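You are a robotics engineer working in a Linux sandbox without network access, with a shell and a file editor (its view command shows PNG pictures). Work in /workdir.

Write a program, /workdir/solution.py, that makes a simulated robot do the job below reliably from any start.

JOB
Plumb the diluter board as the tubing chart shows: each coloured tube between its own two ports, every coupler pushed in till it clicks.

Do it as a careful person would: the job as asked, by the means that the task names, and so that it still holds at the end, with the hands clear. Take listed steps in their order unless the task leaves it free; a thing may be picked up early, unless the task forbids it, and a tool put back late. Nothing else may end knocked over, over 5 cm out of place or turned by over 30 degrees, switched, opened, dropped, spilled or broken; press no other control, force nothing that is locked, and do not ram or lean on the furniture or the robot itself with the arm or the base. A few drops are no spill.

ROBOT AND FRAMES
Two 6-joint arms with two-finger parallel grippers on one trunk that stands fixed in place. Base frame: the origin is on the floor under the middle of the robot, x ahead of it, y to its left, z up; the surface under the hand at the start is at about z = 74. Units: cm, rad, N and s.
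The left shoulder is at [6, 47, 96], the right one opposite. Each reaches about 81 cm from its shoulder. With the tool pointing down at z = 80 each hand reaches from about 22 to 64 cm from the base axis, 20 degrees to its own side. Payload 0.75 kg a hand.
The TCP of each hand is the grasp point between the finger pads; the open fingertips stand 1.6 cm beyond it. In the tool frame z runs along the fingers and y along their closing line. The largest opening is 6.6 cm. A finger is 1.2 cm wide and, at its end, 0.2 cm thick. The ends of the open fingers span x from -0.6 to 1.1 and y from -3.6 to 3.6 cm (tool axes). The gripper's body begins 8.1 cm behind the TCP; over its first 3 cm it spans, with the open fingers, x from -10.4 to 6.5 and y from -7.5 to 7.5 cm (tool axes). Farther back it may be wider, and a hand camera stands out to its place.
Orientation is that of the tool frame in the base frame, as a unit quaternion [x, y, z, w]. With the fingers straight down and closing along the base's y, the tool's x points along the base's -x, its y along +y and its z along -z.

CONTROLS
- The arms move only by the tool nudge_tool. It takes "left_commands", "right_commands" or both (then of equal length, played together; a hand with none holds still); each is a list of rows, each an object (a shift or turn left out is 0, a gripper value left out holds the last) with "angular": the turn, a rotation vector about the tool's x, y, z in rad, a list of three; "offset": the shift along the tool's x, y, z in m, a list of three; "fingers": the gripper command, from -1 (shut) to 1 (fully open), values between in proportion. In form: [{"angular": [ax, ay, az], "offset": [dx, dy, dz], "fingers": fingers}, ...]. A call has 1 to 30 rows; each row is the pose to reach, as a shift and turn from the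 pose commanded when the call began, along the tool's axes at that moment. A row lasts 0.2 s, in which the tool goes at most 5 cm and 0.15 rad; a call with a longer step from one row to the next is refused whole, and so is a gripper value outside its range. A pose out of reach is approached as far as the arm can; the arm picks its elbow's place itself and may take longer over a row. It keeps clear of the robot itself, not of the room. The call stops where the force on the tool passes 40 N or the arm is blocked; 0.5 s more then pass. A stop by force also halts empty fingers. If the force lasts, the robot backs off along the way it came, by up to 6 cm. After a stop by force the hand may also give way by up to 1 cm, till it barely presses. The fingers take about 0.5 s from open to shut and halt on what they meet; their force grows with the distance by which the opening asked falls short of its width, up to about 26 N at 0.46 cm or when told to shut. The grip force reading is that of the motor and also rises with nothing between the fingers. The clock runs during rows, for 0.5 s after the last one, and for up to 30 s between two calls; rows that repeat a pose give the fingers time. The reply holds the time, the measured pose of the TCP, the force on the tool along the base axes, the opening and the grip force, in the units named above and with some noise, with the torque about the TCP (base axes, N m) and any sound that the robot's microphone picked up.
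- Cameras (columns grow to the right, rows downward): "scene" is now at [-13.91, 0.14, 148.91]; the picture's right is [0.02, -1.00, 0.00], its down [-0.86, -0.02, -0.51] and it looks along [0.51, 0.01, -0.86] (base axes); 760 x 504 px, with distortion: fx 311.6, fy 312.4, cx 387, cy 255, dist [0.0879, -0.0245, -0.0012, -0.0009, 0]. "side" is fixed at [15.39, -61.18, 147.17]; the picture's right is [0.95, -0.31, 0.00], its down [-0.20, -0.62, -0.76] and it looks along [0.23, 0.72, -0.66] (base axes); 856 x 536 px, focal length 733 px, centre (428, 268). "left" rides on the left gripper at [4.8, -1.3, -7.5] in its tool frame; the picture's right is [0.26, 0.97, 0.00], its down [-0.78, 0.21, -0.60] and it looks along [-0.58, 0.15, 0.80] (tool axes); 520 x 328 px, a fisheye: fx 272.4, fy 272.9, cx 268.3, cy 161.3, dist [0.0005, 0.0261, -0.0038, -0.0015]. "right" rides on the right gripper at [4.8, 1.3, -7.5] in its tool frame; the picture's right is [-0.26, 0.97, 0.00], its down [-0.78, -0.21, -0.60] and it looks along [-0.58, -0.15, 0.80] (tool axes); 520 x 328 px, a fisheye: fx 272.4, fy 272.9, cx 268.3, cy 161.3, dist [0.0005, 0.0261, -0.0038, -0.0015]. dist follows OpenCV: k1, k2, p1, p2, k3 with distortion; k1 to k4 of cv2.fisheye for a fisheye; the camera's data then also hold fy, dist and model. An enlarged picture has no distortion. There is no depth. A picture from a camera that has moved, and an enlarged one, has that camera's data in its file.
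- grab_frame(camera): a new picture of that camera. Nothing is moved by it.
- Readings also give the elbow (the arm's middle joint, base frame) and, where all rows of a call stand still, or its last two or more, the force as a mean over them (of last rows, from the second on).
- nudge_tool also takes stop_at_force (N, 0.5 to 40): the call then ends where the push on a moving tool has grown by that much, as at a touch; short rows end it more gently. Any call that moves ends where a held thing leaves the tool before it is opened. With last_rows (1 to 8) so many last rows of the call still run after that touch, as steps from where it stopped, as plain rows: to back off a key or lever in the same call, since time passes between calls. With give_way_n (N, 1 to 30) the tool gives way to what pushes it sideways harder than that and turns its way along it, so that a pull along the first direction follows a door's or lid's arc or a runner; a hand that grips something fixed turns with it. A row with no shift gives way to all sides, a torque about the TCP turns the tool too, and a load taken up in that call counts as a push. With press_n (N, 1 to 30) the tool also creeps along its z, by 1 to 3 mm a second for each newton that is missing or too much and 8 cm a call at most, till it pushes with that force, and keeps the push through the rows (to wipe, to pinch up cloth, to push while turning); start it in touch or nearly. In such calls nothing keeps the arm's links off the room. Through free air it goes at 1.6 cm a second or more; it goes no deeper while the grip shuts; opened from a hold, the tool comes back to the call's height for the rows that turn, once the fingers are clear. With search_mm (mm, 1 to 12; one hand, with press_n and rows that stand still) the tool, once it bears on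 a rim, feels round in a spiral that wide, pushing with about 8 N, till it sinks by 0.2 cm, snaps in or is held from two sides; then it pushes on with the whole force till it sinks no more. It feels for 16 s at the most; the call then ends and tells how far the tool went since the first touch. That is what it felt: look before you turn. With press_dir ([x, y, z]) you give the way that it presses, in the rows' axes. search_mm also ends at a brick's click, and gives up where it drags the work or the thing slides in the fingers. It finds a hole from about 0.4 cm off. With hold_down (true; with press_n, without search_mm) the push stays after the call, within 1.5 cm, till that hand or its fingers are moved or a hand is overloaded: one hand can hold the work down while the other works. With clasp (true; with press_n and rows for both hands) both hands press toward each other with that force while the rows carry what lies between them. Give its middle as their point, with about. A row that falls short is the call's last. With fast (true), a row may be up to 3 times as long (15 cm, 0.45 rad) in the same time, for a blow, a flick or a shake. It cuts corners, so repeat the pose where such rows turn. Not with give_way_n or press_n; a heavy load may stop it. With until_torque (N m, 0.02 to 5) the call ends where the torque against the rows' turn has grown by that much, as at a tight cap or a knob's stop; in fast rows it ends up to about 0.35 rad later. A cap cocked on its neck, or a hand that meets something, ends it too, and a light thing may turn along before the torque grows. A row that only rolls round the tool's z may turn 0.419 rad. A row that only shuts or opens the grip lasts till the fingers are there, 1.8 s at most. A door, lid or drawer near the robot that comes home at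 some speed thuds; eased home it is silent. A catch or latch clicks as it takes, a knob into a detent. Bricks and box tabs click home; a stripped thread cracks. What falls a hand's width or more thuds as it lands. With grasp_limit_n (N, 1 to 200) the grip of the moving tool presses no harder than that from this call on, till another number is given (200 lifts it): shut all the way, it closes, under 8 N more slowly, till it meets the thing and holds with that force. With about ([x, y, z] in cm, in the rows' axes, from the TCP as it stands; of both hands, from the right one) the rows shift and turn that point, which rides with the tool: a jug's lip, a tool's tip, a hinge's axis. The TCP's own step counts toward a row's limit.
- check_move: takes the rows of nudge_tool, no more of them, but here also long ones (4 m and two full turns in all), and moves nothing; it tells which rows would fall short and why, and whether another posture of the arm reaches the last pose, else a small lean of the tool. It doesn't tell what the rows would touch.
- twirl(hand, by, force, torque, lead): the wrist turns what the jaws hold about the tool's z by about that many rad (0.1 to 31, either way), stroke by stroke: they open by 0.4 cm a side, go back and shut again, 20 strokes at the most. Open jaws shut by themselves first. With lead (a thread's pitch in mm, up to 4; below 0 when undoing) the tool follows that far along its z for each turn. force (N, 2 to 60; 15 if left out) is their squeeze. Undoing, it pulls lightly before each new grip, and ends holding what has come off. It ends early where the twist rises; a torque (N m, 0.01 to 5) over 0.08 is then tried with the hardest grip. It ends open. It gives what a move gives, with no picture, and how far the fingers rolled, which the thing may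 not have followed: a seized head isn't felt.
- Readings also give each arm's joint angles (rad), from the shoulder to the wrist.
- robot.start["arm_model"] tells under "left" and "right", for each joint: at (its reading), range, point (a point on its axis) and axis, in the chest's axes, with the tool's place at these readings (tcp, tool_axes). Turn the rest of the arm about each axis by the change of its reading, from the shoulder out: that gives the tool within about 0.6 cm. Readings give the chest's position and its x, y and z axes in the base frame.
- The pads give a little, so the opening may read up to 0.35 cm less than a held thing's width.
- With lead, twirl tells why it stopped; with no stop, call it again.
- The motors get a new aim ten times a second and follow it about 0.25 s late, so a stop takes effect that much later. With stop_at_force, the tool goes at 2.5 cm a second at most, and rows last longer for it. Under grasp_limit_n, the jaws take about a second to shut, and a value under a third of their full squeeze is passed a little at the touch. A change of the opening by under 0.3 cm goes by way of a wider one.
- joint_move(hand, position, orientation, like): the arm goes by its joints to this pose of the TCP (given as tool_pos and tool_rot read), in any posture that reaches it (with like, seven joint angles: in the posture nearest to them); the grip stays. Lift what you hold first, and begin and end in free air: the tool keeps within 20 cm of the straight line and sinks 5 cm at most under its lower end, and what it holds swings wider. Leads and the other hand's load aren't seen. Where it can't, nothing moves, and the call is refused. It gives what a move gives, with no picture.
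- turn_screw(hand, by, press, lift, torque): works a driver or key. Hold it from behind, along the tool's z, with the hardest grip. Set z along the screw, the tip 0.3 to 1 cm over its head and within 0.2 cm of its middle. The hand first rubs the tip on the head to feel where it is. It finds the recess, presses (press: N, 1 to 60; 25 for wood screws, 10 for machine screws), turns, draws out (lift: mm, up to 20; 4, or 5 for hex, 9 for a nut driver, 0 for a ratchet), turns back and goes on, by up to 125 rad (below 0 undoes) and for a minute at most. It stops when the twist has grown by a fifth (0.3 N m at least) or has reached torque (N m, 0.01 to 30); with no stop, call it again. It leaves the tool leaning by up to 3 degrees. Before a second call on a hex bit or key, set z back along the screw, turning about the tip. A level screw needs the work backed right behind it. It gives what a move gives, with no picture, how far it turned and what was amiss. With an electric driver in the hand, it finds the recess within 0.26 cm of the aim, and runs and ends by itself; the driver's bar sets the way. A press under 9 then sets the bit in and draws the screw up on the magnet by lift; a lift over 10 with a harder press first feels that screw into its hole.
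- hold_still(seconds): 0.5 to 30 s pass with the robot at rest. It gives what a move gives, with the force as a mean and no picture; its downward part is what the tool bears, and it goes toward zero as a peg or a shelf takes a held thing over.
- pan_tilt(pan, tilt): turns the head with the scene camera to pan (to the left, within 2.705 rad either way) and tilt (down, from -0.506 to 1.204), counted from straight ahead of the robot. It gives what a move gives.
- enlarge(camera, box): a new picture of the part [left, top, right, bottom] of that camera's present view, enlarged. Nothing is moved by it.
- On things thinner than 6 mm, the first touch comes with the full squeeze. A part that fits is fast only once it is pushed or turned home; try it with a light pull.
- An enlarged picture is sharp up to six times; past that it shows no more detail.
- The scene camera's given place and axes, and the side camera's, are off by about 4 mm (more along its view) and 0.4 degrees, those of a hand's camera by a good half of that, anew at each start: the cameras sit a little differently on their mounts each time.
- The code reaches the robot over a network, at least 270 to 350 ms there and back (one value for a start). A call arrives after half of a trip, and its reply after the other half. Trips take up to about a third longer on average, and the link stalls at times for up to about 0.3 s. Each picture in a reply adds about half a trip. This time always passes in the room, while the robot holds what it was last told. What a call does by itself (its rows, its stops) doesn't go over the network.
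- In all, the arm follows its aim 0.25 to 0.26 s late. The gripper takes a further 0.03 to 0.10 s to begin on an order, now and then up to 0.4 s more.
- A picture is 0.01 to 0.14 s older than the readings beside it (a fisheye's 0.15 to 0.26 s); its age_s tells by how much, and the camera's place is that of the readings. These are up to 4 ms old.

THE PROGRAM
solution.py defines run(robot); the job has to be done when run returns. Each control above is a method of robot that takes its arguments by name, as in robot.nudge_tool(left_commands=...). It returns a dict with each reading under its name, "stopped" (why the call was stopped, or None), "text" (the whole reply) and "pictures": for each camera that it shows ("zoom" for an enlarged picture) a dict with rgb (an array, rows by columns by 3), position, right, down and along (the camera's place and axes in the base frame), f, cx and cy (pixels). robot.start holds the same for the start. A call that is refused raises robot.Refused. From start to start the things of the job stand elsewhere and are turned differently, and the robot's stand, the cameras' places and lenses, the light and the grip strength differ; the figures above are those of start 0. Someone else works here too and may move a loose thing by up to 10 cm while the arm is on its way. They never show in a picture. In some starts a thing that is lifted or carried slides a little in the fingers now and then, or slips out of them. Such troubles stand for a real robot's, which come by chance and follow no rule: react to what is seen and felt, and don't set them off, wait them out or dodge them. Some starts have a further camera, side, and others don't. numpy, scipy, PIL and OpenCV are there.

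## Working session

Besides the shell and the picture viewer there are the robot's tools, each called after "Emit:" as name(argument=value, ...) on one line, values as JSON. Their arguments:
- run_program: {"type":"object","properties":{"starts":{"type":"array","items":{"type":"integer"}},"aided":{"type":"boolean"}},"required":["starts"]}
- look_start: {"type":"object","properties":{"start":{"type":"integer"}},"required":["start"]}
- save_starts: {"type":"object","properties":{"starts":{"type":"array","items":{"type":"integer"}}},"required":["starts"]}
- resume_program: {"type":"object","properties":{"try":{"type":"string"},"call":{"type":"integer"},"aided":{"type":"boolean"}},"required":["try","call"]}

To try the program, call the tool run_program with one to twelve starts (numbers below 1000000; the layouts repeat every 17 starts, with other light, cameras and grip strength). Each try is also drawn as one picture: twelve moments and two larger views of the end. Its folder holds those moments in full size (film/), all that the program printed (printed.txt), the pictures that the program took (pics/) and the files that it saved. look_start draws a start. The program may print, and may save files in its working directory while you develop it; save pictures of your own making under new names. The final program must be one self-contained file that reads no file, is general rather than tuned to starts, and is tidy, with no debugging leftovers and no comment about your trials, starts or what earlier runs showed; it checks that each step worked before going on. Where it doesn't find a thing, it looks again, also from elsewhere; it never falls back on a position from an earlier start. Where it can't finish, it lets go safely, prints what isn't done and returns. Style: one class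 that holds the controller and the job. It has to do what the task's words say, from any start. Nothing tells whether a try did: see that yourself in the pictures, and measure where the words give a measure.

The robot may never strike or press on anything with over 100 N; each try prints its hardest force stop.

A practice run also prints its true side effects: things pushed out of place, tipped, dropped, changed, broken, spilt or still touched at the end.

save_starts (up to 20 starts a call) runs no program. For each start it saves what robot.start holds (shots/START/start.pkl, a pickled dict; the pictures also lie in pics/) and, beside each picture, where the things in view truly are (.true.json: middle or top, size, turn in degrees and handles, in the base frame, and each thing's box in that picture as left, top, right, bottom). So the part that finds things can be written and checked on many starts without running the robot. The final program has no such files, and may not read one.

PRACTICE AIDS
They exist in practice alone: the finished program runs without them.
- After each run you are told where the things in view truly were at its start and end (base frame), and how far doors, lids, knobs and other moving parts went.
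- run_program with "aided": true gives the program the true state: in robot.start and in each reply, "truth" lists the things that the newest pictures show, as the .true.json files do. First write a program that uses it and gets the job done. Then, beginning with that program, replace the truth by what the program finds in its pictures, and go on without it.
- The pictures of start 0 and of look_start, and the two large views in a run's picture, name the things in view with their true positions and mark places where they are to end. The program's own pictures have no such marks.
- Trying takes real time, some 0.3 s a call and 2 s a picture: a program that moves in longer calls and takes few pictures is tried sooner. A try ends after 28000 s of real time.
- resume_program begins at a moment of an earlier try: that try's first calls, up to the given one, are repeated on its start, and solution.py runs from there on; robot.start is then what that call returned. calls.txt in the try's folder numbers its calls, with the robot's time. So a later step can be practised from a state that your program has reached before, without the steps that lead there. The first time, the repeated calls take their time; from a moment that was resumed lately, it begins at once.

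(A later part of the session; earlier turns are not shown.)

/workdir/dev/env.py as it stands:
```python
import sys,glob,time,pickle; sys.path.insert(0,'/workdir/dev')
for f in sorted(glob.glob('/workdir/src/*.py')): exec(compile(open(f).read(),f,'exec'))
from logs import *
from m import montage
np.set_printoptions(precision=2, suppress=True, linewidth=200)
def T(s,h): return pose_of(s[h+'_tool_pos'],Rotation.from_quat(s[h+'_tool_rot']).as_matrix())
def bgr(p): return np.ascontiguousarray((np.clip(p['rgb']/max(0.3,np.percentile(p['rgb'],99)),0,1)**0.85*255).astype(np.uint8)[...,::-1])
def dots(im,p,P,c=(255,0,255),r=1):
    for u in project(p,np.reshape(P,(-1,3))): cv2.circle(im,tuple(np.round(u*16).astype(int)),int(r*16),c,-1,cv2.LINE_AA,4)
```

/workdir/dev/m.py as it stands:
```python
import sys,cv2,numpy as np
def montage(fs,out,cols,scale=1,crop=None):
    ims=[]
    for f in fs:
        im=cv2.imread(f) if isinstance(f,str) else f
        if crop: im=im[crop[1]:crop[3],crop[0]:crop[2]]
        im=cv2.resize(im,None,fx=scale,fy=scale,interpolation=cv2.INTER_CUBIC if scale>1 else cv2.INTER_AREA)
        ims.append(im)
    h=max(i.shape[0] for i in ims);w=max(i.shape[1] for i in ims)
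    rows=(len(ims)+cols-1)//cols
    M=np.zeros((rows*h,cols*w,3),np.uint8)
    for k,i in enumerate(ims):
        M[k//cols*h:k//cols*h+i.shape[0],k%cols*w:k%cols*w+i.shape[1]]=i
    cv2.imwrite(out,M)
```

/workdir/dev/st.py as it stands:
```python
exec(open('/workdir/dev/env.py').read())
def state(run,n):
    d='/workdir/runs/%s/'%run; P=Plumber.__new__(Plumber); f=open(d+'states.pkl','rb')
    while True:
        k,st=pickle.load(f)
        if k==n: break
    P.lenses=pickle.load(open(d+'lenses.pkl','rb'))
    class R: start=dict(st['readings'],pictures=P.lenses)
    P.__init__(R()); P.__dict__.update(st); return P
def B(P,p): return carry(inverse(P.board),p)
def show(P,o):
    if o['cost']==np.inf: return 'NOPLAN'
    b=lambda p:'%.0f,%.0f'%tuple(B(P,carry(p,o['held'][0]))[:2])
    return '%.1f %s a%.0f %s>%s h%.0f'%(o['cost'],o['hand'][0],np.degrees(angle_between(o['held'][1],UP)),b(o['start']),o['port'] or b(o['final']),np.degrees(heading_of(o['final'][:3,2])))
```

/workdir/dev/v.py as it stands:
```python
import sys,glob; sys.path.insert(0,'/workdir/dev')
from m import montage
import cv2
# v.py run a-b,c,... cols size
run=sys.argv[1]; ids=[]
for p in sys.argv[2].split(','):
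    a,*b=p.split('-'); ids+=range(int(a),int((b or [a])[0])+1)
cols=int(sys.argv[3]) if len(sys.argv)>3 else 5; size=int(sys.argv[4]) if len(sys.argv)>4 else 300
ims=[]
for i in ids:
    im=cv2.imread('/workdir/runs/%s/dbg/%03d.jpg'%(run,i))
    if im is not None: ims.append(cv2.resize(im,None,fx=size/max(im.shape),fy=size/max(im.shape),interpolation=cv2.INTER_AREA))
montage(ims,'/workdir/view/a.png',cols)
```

```bash
cd /workdir; python dev/s.py 016_start8 100 325 '^(>|<|!!|seen green|SIGHT|grip|fit_|drive)' | grep -v '^[0-9.]* #[0-9]* [<>] \(let_go\|approach\)' | cut -c1-170
```

```text
===== 016_start8
101.7 #39 drive l 29 to [28.00 45.00 102.00] err [-0.15 0.10 -0.00] dq (-10, -13, 10, 7, -7, -11) w 4.96 F (5, 0, 2) 
101.7 #39 < advance None 
101.7 #40 seen green pic14 [42.56 -23.33 75.78] [0.07 -0.53 -0.85] true-seen [0.14 -0.27 -0.88]
101.7 #40 > advance green PLAN 3.0 r a52 -14,-19>filter out h80
110.8 #41 drive r 30 to [42.71 -24.52 83.36] err [-0.16 0.06 -0.24] dq (0, 6, 1, 8, 2, -2) w 4.99 F (-3, -2, 2) 
110.8 #42 fit_coupler pic15 green at [42.79 -22.74 74.17] d [0.23 0.59 -1.61] ax [-0.56 -0.21 -0.81] deg 41.07 m 0.82 0.59
116.5 #43 drive r 20 to [43.15 -24.74 83.08] err [-0.18 0.14 -0.12] dq (0, 4, 2, 15, 4, -14) w 4.99 F (5, 3, -4) 
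116.5 #44 fit_coupler pic16 green at [43.13 -23.04 74.69] d [0.34 -0.30 -1.00] ax [-0.64 -0.51 -0.58] deg 22.06 m 0.73 0.73
122.2 #45 drive r 20 to [43.90 -22.42 82.77] err [-0.06 -0.01 -0.28] dq (-1, 8, -2, 5, 2, -2) w 4.99 F (-5, -4, 1) 
122.2 #46 fit_coupler pic17 green at [43.02 -23.90 74.43] d [-0.11 -0.86 -0.79] ax [-0.70 -0.61 -0.37] deg 13.94 m 0.92 0.77
122.2 #46 > pick right green PLAN 5.0 r a52 -13,-19>filter out h70 ([43.02 -23.90 74.43], [-0.70 -0.61 -0.37])
125.7 #47 drive r 9 to [44.18 -22.90 78.03] err [-0.20 0.09 -0.34] dq (4, 10, -4, 1, 5, -1) w 2.70 F (-2, 0, 3) 
125.7 #48 fit_coupler pic18 green at [42.60 -24.36 74.89] d [-0.43 -0.46 0.46] ax [-0.78 -0.59 -0.19] deg 11.36 m 0.92 0.82
128.7 #49 drive r 7 to [43.67 -23.55 76.20] err [0.12 0.27 0.26] dq (3, -3, -7, 2, 1, -1) w 2.67 F (2, 2, 6) 
130.8 #50 drive r 6 to [43.67 -23.55 76.20] err [0.06 0.17 0.18] dq (2, -1, -5, 2, 3, 2) w 2.67 F (2, 2, 8) 
132.8 #51 drive r 6 to [43.67 -23.55 76.20] err [-0.03 0.09 0.09] dq (1, -1, -2, 2, 3, -1) w 2.67 F (-3, 0, 8) 
132.8 #52 fit_coupler pic19 green at [41.76 -24.96 75.32] d [-0.84 -0.60 0.43] ax [-0.79 -0.49 0.36] deg 32.24 m 0.83 0.88
132.8 #52 < pick False 
134.7 #53 grip r 2.70 -> 2.67 0.00
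136.6 #54 drive r 5 to [45.10 -22.36 80.84] err [-0.06 -0.47 -0.73] dq (-6, 12, 7, -5, -5, 3) w 2.70 F (1, 2, -4) 
142.8 #55 drive r 27 to [28.00 -45.00 102.00] err [-0.12 0.17 -0.01] dq (-6, -9, 7, 16, -5, -5) w 4.99 F (3, 2, 2) 
142.8 #55 < advance None 
142.8 #56 seen green pic20 [41.89 -24.91 75.64] [0.05 -0.62 -0.78] true-seen [0.11 -0.29 -0.84]
142.8 #56 > advance green PLAN 2.5 r a52 -14,-21>filter out h70
151.3 #57 drive r 28 to [41.93 -25.48 83.28] err [-0.07 0.23 -0.24] dq (0, 9, -3, 16, 0, -5) w 4.99 F (-4, -2, 1) 
151.3 #58 fit_coupler pic21 green at [42.00 -24.78 74.21] d [0.12 0.13 -1.44] ax [-0.58 -0.45 -0.68] deg 38.42 m 0.86 0.62
157.3 #59 drive r 21 to [42.92 -25.36 82.99] err [-0.19 0.20 -0.26] dq (6, 9, -5, -2, 7, 2) w 4.99 F (-5, -3, 0) 
157.3 #60 fit_coupler pic22 green at [42.25 -25.04 74.42] d [0.25 -0.25 -1.01] ax [-0.64 -0.66 -0.40] deg 20.21 m 0.90 0.79
164.2 #61 drive r 19 to [45.37 -24.98 82.13] err [-0.04 0.02 -0.31] dq (0, 10, -5, 2, 3, 0) w 4.99 F (-7, -4, 1) 
164.2 #62 fit_coupler pic23 green at [42.08 -25.03 74.67] d [-0.16 0.01 -0.25] ax [-0.68 -0.69 -0.27] deg 8.16 m 0.85 0.93
164.2 #62 > pick right green PLAN 8.2 r a52 -14,-21>filter out h70 ([42.08 -25.03 74.67], [-0.68 -0.69 -0.27])
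167.5 #63 drive r 8 to [44.19 -24.60 78.35] err [-0.09 0.12 -0.23] dq (-1, 8, -4, 10, 2, 3) w 2.70 F (1, 0, 2) 
167.5 #64 fit_coupler pic24 green at [42.26 -25.17 74.84] d [0.18 -0.14 0.17] ax [-0.67 -0.73 -0.14] deg 7.79 m 0.83 0.88
170.5 #65 drive r 7 to [43.67 -24.63 76.44] err [0.24 0.03 0.36] dq (-2, -4, -9, 0, 6, 5) w 2.67 F (1, -1, 12) 
172.6 #66 drive r 6 to [43.67 -24.63 76.44] err [0.24 -0.04 0.31] dq (-2, -2, -10, -3, 8, 3) w 2.67 F (6, 1, 14) 
174.6 #67 drive r 6 to [43.67 -24.63 76.44] err [0.23 -0.02 0.31] dq (-6, -5, -3, 6, 1, -2) w 2.64 F (10, 3, 15) 
176.7 #68 drive r 6 to [43.67 -24.63 76.44] err [0.23 0.01 0.29] dq (0, 1, -14, -4, 11, 5) w 2.64 F (9, 3, 17) 
176.7 #69 fit_coupler pic25 green at [41.85 -25.53 75.15] d [-0.42 -0.36 0.31] ax [-0.65 -0.71 0.27] deg 23.77 m 0.81 0.91
176.7 #69 < pick False 
178.5 #70 grip r 2.70 -> 2.64 0.10
180.3 #71 drive r 5 to [46.28 -24.03 80.90] err [-0.39 0.34 -0.82] dq (10, 16, 1, 0, -7, -8) w 2.70 F (-9, -5, 1) 
187.0 #72 drive r 29 to [28.00 -45.00 102.00] err [-0.17 0.00 0.00] dq (-5, -6, 5, 6, 1, -7) w 4.99 F (4, 0, 3) 
187.0 #72 < advance None 
187.0 #73 seen green pic26 [41.84 -25.14 75.44] [-0.03 -0.73 -0.68] true-seen [0.06 -0.26 -0.64]
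187.0 #73 > advance green PLAN 2.5 r a52 -14,-21>filter out h70
194.6 #74 drive r 24 to [41.84 -24.88 83.07] err [-0.10 0.06 -0.22] dq (-2, 6, -1, 12, 1, -2) w 4.99 F (-4, -2, 1) 
194.6 #75 fit_coupler pic27 green at [41.91 -25.34 74.24] d [0.08 -0.20 -1.19] ax [-0.57 -0.68 -0.46] deg 33.82 m 0.90 0.79
201.4 #76 drive r 19 to [44.77 -25.25 82.21] err [-0.13 0.21 -0.28] dq (1, 10, -5, 9, 4, 1) w 4.99 F (-8, -3, 2) 
201.4 #77 fit_coupler pic28 green at [41.95 -25.18 74.64] d [0.04 0.16 -0.33] ax [-0.63 -0.73 -0.26] deg 12.57 m 0.83 0.89
201.4 #77 > pick right green PLAN 8.6 r a52 -14,-21>filter out h70 ([41.95 -25.18 74.64], [-0.63 -0.73 -0.26])
204.8 #78 drive r 8 to [44.00 -24.56 78.33] err [-0.09 0.20 -0.34] dq (1, 13, -9, 10, 4, 1) w 2.70 F (2, 0, 1) 
204.8 #79 fit_coupler pic29 green at [42.14 -25.36 74.75] d [0.19 -0.18 0.11] ax [-0.62 -0.75 -0.21] deg 3.02 m 0.81 0.91
207.8 #80 drive r 7 to [43.44 -24.82 76.42] err [0.09 -0.05 0.21] dq (-3, -5, 1, 2, 1, 2) w 2.67 F (4, 2, 7) 
207.8 #81 fit_coupler pic30 green at [42.14 -25.65 74.67] d [-0.00 -0.29 -0.08] ax [-0.63 -0.77 -0.09] deg 6.81 m 0.82 0.70
210.9 #82 drive r 7 to [43.54 -24.94 76.20] err [0.19 0.09 0.37] dq (1, -4, -9, -2, 7, 3) w 2.64 F (6, 2, 11) 
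212.9 #83 drive r 6 to [43.54 -24.94 76.20] err [0.20 0.09 0.35] dq (0, -5, -6, -1, 4, 7) w 2.64 F (5, 2, 16) 
215.0 #84 drive r 6 to [43.54 -24.94 76.20] err [0.20 0.08 0.34] dq (-1, -7, -3, 1, 1, -1) w 2.64 F (1, -1, 17) 
217.1 #85 drive r 6 to [43.54 -24.94 76.20] err [0.20 0.08 0.34] dq (-1, -5, -6, 2, 4, -1) w 2.64 F (10, 4, 18) 
217.1 #86 fit_coupler pic31 green at [42.17 -25.73 74.85] d [0.04 -0.08 0.19] ax [-0.63 -0.78 -0.05] deg 2.80 m 0.81 0.75
219.2 #87 grip r 0 -> 1.16 33.30
219.2 #87 < pick True 
219.2 #87 > deliver right green [58.77 -5.51 81.63]
220.8 #88 !! stopped in row 4 (right hand): the held thing left the tool stopped in row 4 (right hand): the held thing left the tool
220.8 #88 drive r 40 to [59.85 -13.42 84.50] err [-16.52 -11.32 -6.29] dq (128, 216, -345, -1144, 1127, 1181) w 0.00 F (-3, -2, 3) STOPPED
220.8 #88 < deliver False 
222.5 #89 grip r 2.70 -> 2.70 0.10
224.3 #90 drive r 5 to [45.79 -23.93 82.24] err [-0.21 -0.06 -0.70] dq (2, 7, 13, -2, -12, 0) w 2.70 F (-10, -5, 1) 
231.0 #91 drive r 29 to [28.00 -45.00 102.00] err [-0.07 -0.21 -0.37] dq (-16, -6, 17, 8, -17, -21) w 4.99 F (4, 1, 3) 
231.0 #91 < advance None 
231.0 #92 seen green pic32 [41.42 -25.32 75.31] [-0.09 -0.77 -0.63] true-seen [-0.02 -0.18 -0.51]
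231.0 #92 > advance green PLAN 6.3 r a52 -15,-21>filter out h70
238.3 #93 drive r 22 to [41.50 -24.64 82.90] err [-0.14 -0.27 -0.60] dq (-2, 10, 7, -4, -8, -6) w 4.99 F (-4, -3, 1) 
238.3 #94 fit_coupler pic33 green at [41.40 -25.60 74.55] d [-0.02 -0.28 -0.76] ax [-0.56 -0.80 -0.23] deg 35.55 m 0.90 0.93
245.4 #95 drive r 21 to [42.38 -22.67 82.10] err [0.05 -0.32 -0.58] dq (-4, 8, 8, -6, -12, -1) w 4.99 F (-5, -4, 1) 
245.4 #96 fit_coupler pic34 green at [41.55 -25.81 74.86] d [0.15 -0.21 0.01] ax [-0.58 -0.80 -0.17] deg 3.69 m 0.92 0.93
245.4 #96 > pick right green PLAN 19.1 r a52 -15,-21>filter out h70 ([41.55 -25.81 74.86], [-0.58 -0.80 -0.17])
248.7 #97 drive r 8 to [42.36 -23.87 78.42] err [-0.04 -0.23 -0.63] dq (-1, 11, 6, -7, -11, -1) w 2.70 F (-1, 0, 3) 
248.7 #98 fit_coupler pic35 green at [41.73 -25.76 74.83] d [0.18 0.05 -0.04] ax [-0.60 -0.79 -0.11] deg 3.63 m 0.92 0.91
251.5 #99 drive r 6 to [42.39 -24.48 76.24] err [0.02 0.11 -0.03] dq (1, 1, -3, 1, -1, -2) w 2.70 F (0, 1, 3) 
251.5 #100 fit_coupler pic36 green at [41.95 -26.11 74.86] d [0.22 -0.35 0.04] ax [-0.64 -0.76 -0.09] deg 3.19 m 0.89 0.86
254.3 #101 drive r 6 to [42.67 -24.82 76.26] err [-0.15 0.28 -0.06] dq (8, 3, -2, -1, 1, -6) w 2.70 F (0, 1, 4) 
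256.4 #102 drive r 6 to [42.67 -24.82 76.26] err [-0.10 0.06 -0.06] dq (1, -3, 6, 4, -6, -6) w 2.70 F (-1, 1, 4) 
258.4 #103 drive r 6 to [42.67 -24.82 76.26] err [0.01 -0.12 -0.07] dq (-1, -1, 6, -2, -6, 3) w 2.70 F (1, 2, 3) 
258.4 #104 fit_coupler pic37 green at [42.66 -25.40 74.82] d [0.71 0.70 -0.04] ax [-0.66 -0.74 -0.15] deg 3.81 m 0.92 0.93
261.4 #105 drive r 7 to [43.33 -24.18 76.32] err [-0.01 -0.19 -0.05] dq (-3, 1, 2, -1, 2, 5) w 2.70 F (1, 1, 2) 
263.5 #106 drive r 6 to [43.33 -24.18 76.32] err [0.08 -0.12 -0.02] dq (-3, 3, -5, -1, 5, 1) w 2.70 F (0, 1, 2) 
265.5 #107 drive r 6 to [43.33 -24.18 76.32] err [0.08 -0.12 -0.03] dq (-2, 2, -3, -2, 2, 2) w 2.70 F (-1, 0, 2) 
267.6 #108 drive r 6 to [43.33 -24.18 76.32] err [0.04 -0.07 -0.01] dq (-2, 0, 1, -1, -1, 1) w 2.70 F (0, 1, 2) 
267.6 #109 fit_coupler pic38 green at [43.44 -24.37 74.65] d [0.78 1.03 -0.17] ax [-0.81 -0.54 -0.22] deg 14.53 m 0.60 0.46
267.6 #110 fit_coupler pic39 green at [43.66 -24.19 74.78] d [1.01 1.21 -0.04] ax [-0.83 -0.54 -0.17] deg 14.93 m 0.91 0.88
270.3 #111 grip r 0 -> 1.28 32.70
270.3 #111 < pick True 
270.3 #111 > deliver right green [57.09 -4.47 79.46]
270.3 #111 < deliver False 
270.3 #111 > put_down right green [57.09 -4.47 79.46]
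272.9 #112 !! stopped in row 4 (right hand): the held thing left the tool stopped in row 4 (right hand): the held thing left the tool
272.9 #112 drive r 24 to [42.46 -24.42 76.91] err [0.75 -0.06 0.59] dq (189, 399, -743, -651, 1076, 903) w 0.00 F (-4, -3, 2) STOPPED
272.9 #112 < put_down None 
274.7 #113 grip r 2.70 -> 2.70 0.10
276.5 #114 drive r 5 to [44.00 -22.45 81.85] err [-0.15 -0.10 -0.82] dq (-1, 14, 4, 4, -9, 0) w 2.70 F (1, 1, -4) 
282.6 #115 drive r 26 to [28.00 -45.00 102.00] err [-0.16 0.11 -0.19] dq (-4, -12, 15, 11, -14, -6) w 4.99 F (3, -1, 2) 
282.6 #115 < advance None 
282.6 #116 seen green pic40 [42.90 -25.47 75.56] [0.13 -0.66 -0.74] true-seen [0.10 -0.33 -0.76]
282.6 #116 > advance green PLAN 8.1 r a52 -13,-21>filter out h80
292.5 #117 drive r 29 to [42.93 -25.69 83.21] err [-0.20 0.00 -0.57] dq (0, 10, 8, 9, -11, -6) w 4.99 F (-5, -2, 1) 
292.5 #118 fit_coupler pic41 green at [42.90 -25.36 73.95] d [0.01 0.11 -1.61] ax [-0.51 -0.26 -0.82] deg 44.61 m 0.79 0.54
297.7 #119 drive r 17 to [44.23 -27.91 82.83] err [-0.12 0.12 -0.49] dq (0, 12, 4, 13, -6, -10) w 4.99 F (-4, 0, 2) 
297.7 #120 fit_coupler pic42 green at [43.33 -24.93 74.58] d [0.43 0.43 -1.14] ax [-0.59 -0.11 -0.80] deg 9.32 m 0.64 0.55
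297.7 #120 > pick right green PLAN 5.4 r a52 -13,-21>filter out h70 ([43.33 -24.93 74.58], [-0.59 -0.11 -0.80])
301.1 #121 drive r 9 to [44.13 -26.36 78.11] err [-0.09 0.05 -0.46] dq (0, 15, -5, 5, 3, -5) w 2.70 F (-5, -1, 3) 
301.1 #122 fit_coupler pic43 green at [43.65 -24.97 74.66] d [0.32 -0.04 0.08] ax [-0.60 -0.22 -0.77] deg 6.10 m 0.65 0.55
304.2 #123 drive r 7 to [44.39 -25.30 76.21] err [0.06 -0.26 0.20] dq (-7, -5, 3, 0, 4, 5) w 2.61 F (-9, -7, 12) 
306.3 #124 drive r 6 to [44.39 -25.30 76.21] err [0.07 -0.16 0.20] dq (-5, -5, 3, 3, 2, -3) w 2.58 F (-10, -8, 15) 
308.3 #125 drive r 6 to [44.39 -25.30 76.21] err [0.11 -0.15 0.18] dq (-6, -3, -1, 1, 6, 6) w 2.52 F (-14, -10, 20) 
310.5 #126 drive r 6 to [44.39 -25.30 76.21] err [0.09 -0.13 0.17] dq (-3, -5, 2, -1, -1, 1) w 2.55 F (-14, -10, 20) 
310.5 #127 fit_coupler pic44 green at [43.73 -24.85 74.37] d [0.08 0.11 -0.28] ax [-0.65 -0.24 -0.72] deg 4.69 m 0.66 0.38
310.5 #128 fit_coupler pic45 green at [43.71 -25.04 74.59] d [0.06 -0.07 -0.07] ax [-0.64 -0.25 -0.73] deg 3.93 m 0.69 0.45
310.5 #128 < pick False 
313.2 #129 grip r 2.70 -> 2.52 0.00
315.2 #130 drive r 5 to [45.13 -27.59 80.68] err [-0.31 0.52 -0.75] dq (17, 18, -5, -7, -8, -7) w 2.70 F (1, 1, -4) 
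321.3 #131 drive r 26 to [28.00 -45.00 102.00] err [-0.16 -0.11 -0.29] dq (-11, -11, 18, 7, -15, -16) w 4.99 F (5, 1, 0) 
321.3 #131 < advance None 
321.3 #132 seen green pic46 [42.90 -25.58 75.49] [0.09 -0.70 -0.71] true-seen [-0.00 -0.32 -0.69]
321.3 #132 > advance blue PLAN 10.0 l a90 -24,6>-23,18 h96
```

```bash
cd /workdir; python dev/v.py 016_start8 14-19,21-25,41-45 4 380
```

```text
(no output)
```

View /workdir/view/a.png

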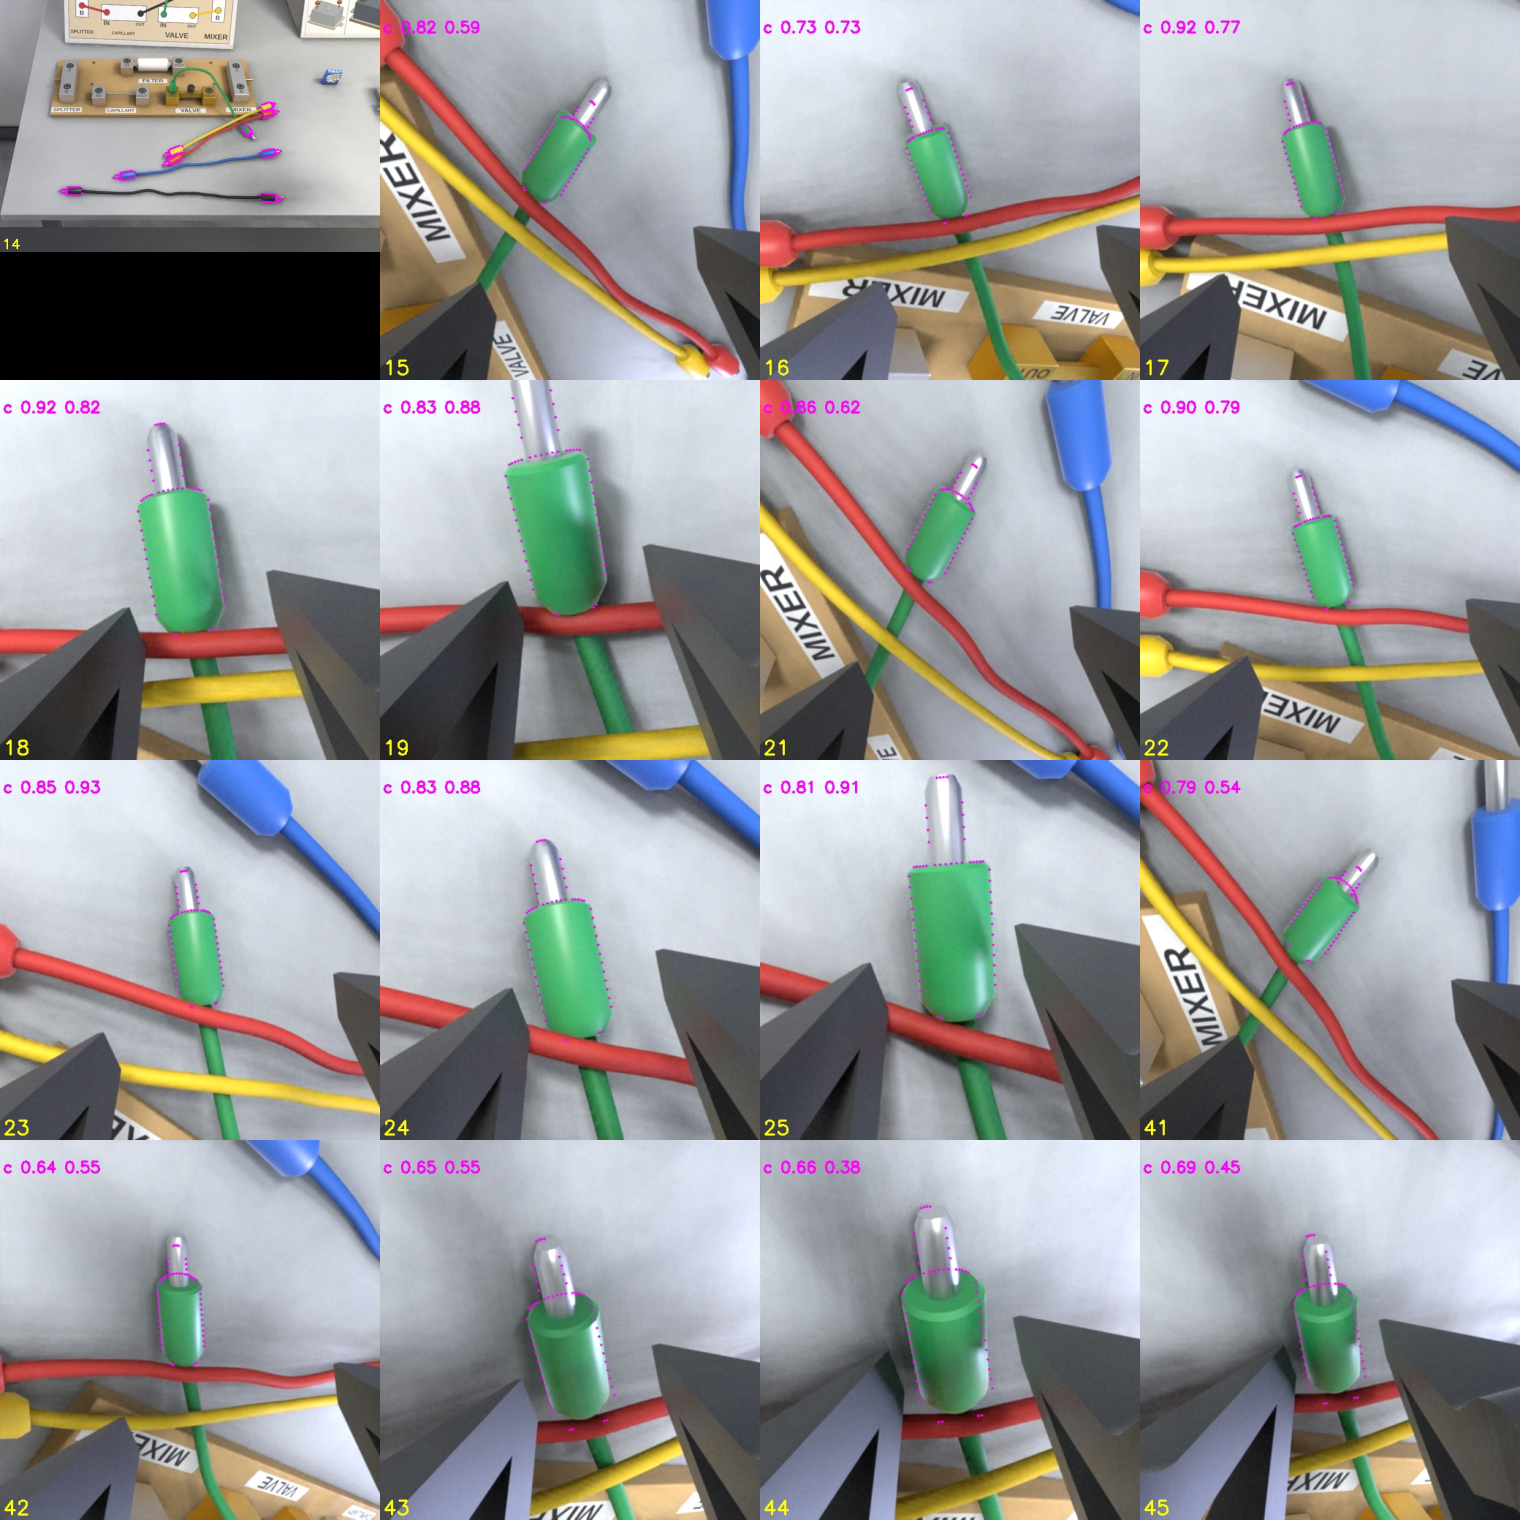

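```bash
cd /workdir; python dev/s.py 016_start7 316 433 '^(> adv|< appr|< pick|seen blue|> search|fit_coupler)' | cut -c1-200;  python dev/s.py 016_start7 1120 1546 '^(> adv|< appr|< pick|seen yellow|> search|> put|< put)' | cut -c1-200; python - <<'E'
exec(open('/workdir/dev/st.py').read())
for n,col in ((175,'blue'),(190,'blue'),(191,'blue'),(709,'yellow')):
    P=state('016_start7',n); print(n,col,[(B(P,c[0]),c[1]) for c in P.loose[col]])
E
grep -n 'seen black' runs/016_start7/trace.txt | awk '{print $5}' | uniq | tr '\n' ' '
```

```text
===== 016_start7
316.1 #146 seen blue pic51 [39.08 15.92 74.74] [-0.82 0.58 -0.00] true-seen [1.42 0.68 0.46]
316.1 #146 > advance blue PLAN 45.7 l a115 -10,15>-23,13 h-20
325.2 #148 fit_coupler pic52 blue at [38.64 16.21 75.32] d [-0.45 0.30 0.58] ax [-0.48 0.76 -0.44] deg 33.84 m 1.00 0.84
332.6 #150 fit_coupler pic53 blue at [38.78 16.26 75.34] d [0.14 0.05 0.41] ax [-0.47 0.74 -0.48] deg 3.00 m 1.00 0.86
332.6 #150 < approach (PLAN 14.0 l a52 -10,16>splitter A h-70, ([38.78 16.26 75.34], [-0.47 0.74 -0.48])) 
335.8 #152 fit_coupler pic54 blue at [38.72 16.17 75.31] d [-0.06 -0.08 -0.03] ax [-0.50 0.76 -0.42] deg 4.05 m 1.00 0.98
338.7 #154 fit_coupler pic55 blue at [38.76 16.10 75.28] d [0.04 -0.08 -0.03] ax [-0.50 0.77 -0.40] deg 1.53 m 1.00 0.88
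340.6 #155 < pick True 
349.7 #158 fit_coupler pic56 blue at [51.52 21.24 82.40] d [0.03 -0.05 -0.03] ax [-0.02 0.01 -1.00] deg 0.89 m 0.80 0.95
354.7 #161 fit_coupler pic57 blue at [51.37 18.89 81.48] d [-0.00 0.00 0.00] ax [0.03 0.03 -1.00] deg 0.17 m 0.81 0.95
363.5 #166 fit_coupler pic58 blue at [51.58 18.99 81.03] d [-0.01 0.03 0.01] ax [0.03 0.03 -1.00] deg 0.29 m 0.80 0.92
366.7 #168 fit_coupler pic59 blue at [51.62 18.76 79.85] d [0.06 -0.11 -0.02] ax [0.06 -0.03 -1.00] deg 3.34 m 0.81 0.84
382.9 #175 seen blue pic60 [47.31 1.26 77.03] [0.24 -0.43 -0.87] true-seen [1.69 0.64 0.07]
382.9 #175 > search blue
===== 016_start7
1120.7 #485 > advance yellow PLAN 2.8 r a52 -8,-25>mixer B h70
1135.1 #490 < approach (PLAN 5.3 r a52 -10,-23>mixer B h70, ([39.61 -22.82 75.24], [0.40 0.11 -0.91])) 
1173.1 #511 < pick True 
1477.1 #688 > put_down right yellow [29.73 -25.61 97.73]
1486.8 #690 < put_down None 
1495.1 #694 seen yellow pic198 [43.27 -18.53 76.34] [0.05 0.84 -0.54] true-seen [1.23 0.33 0.46]
1495.1 #694 > search yellow
1545.6 #710 > advance yellow NOPLAN
1545.6 #710 < approach None 
1545.6 #711 seen yellow pic206 [44.93 -3.01 76.18] [0.40 0.79 -0.47] true-seen [1.67 -7.99 2.52]
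1545.6 #711 > advance red PLAN 15.0 l a90 -15,2>-19,18 h94
175 blue [(array([-1.83,  0.76, 77.03]), array([ 0.24, -0.43, -0.87]))]
190 blue [(array([-1.83,  0.76, 77.03]), array([ 0.24, -0.43, -0.87]))]
191 blue []
709 yellow [(array([ -5.88, -19.03,  76.34]), array([ 0.05,  0.84, -0.54]))]
black pic143 pic198 pic206 pic210 pic218 pic227 pic228 pic236 pic244 pic252 pic260 pic270 pic280 pic290 pic300 pic310 pic320 pic321 pic329 pic337 pic347 pic357 pic367 pic377 
```

```bash
cd /workdir; python dev/v.py 016_start7 60,97,107,198,206,227 2 760
```

```text
(no output)
```

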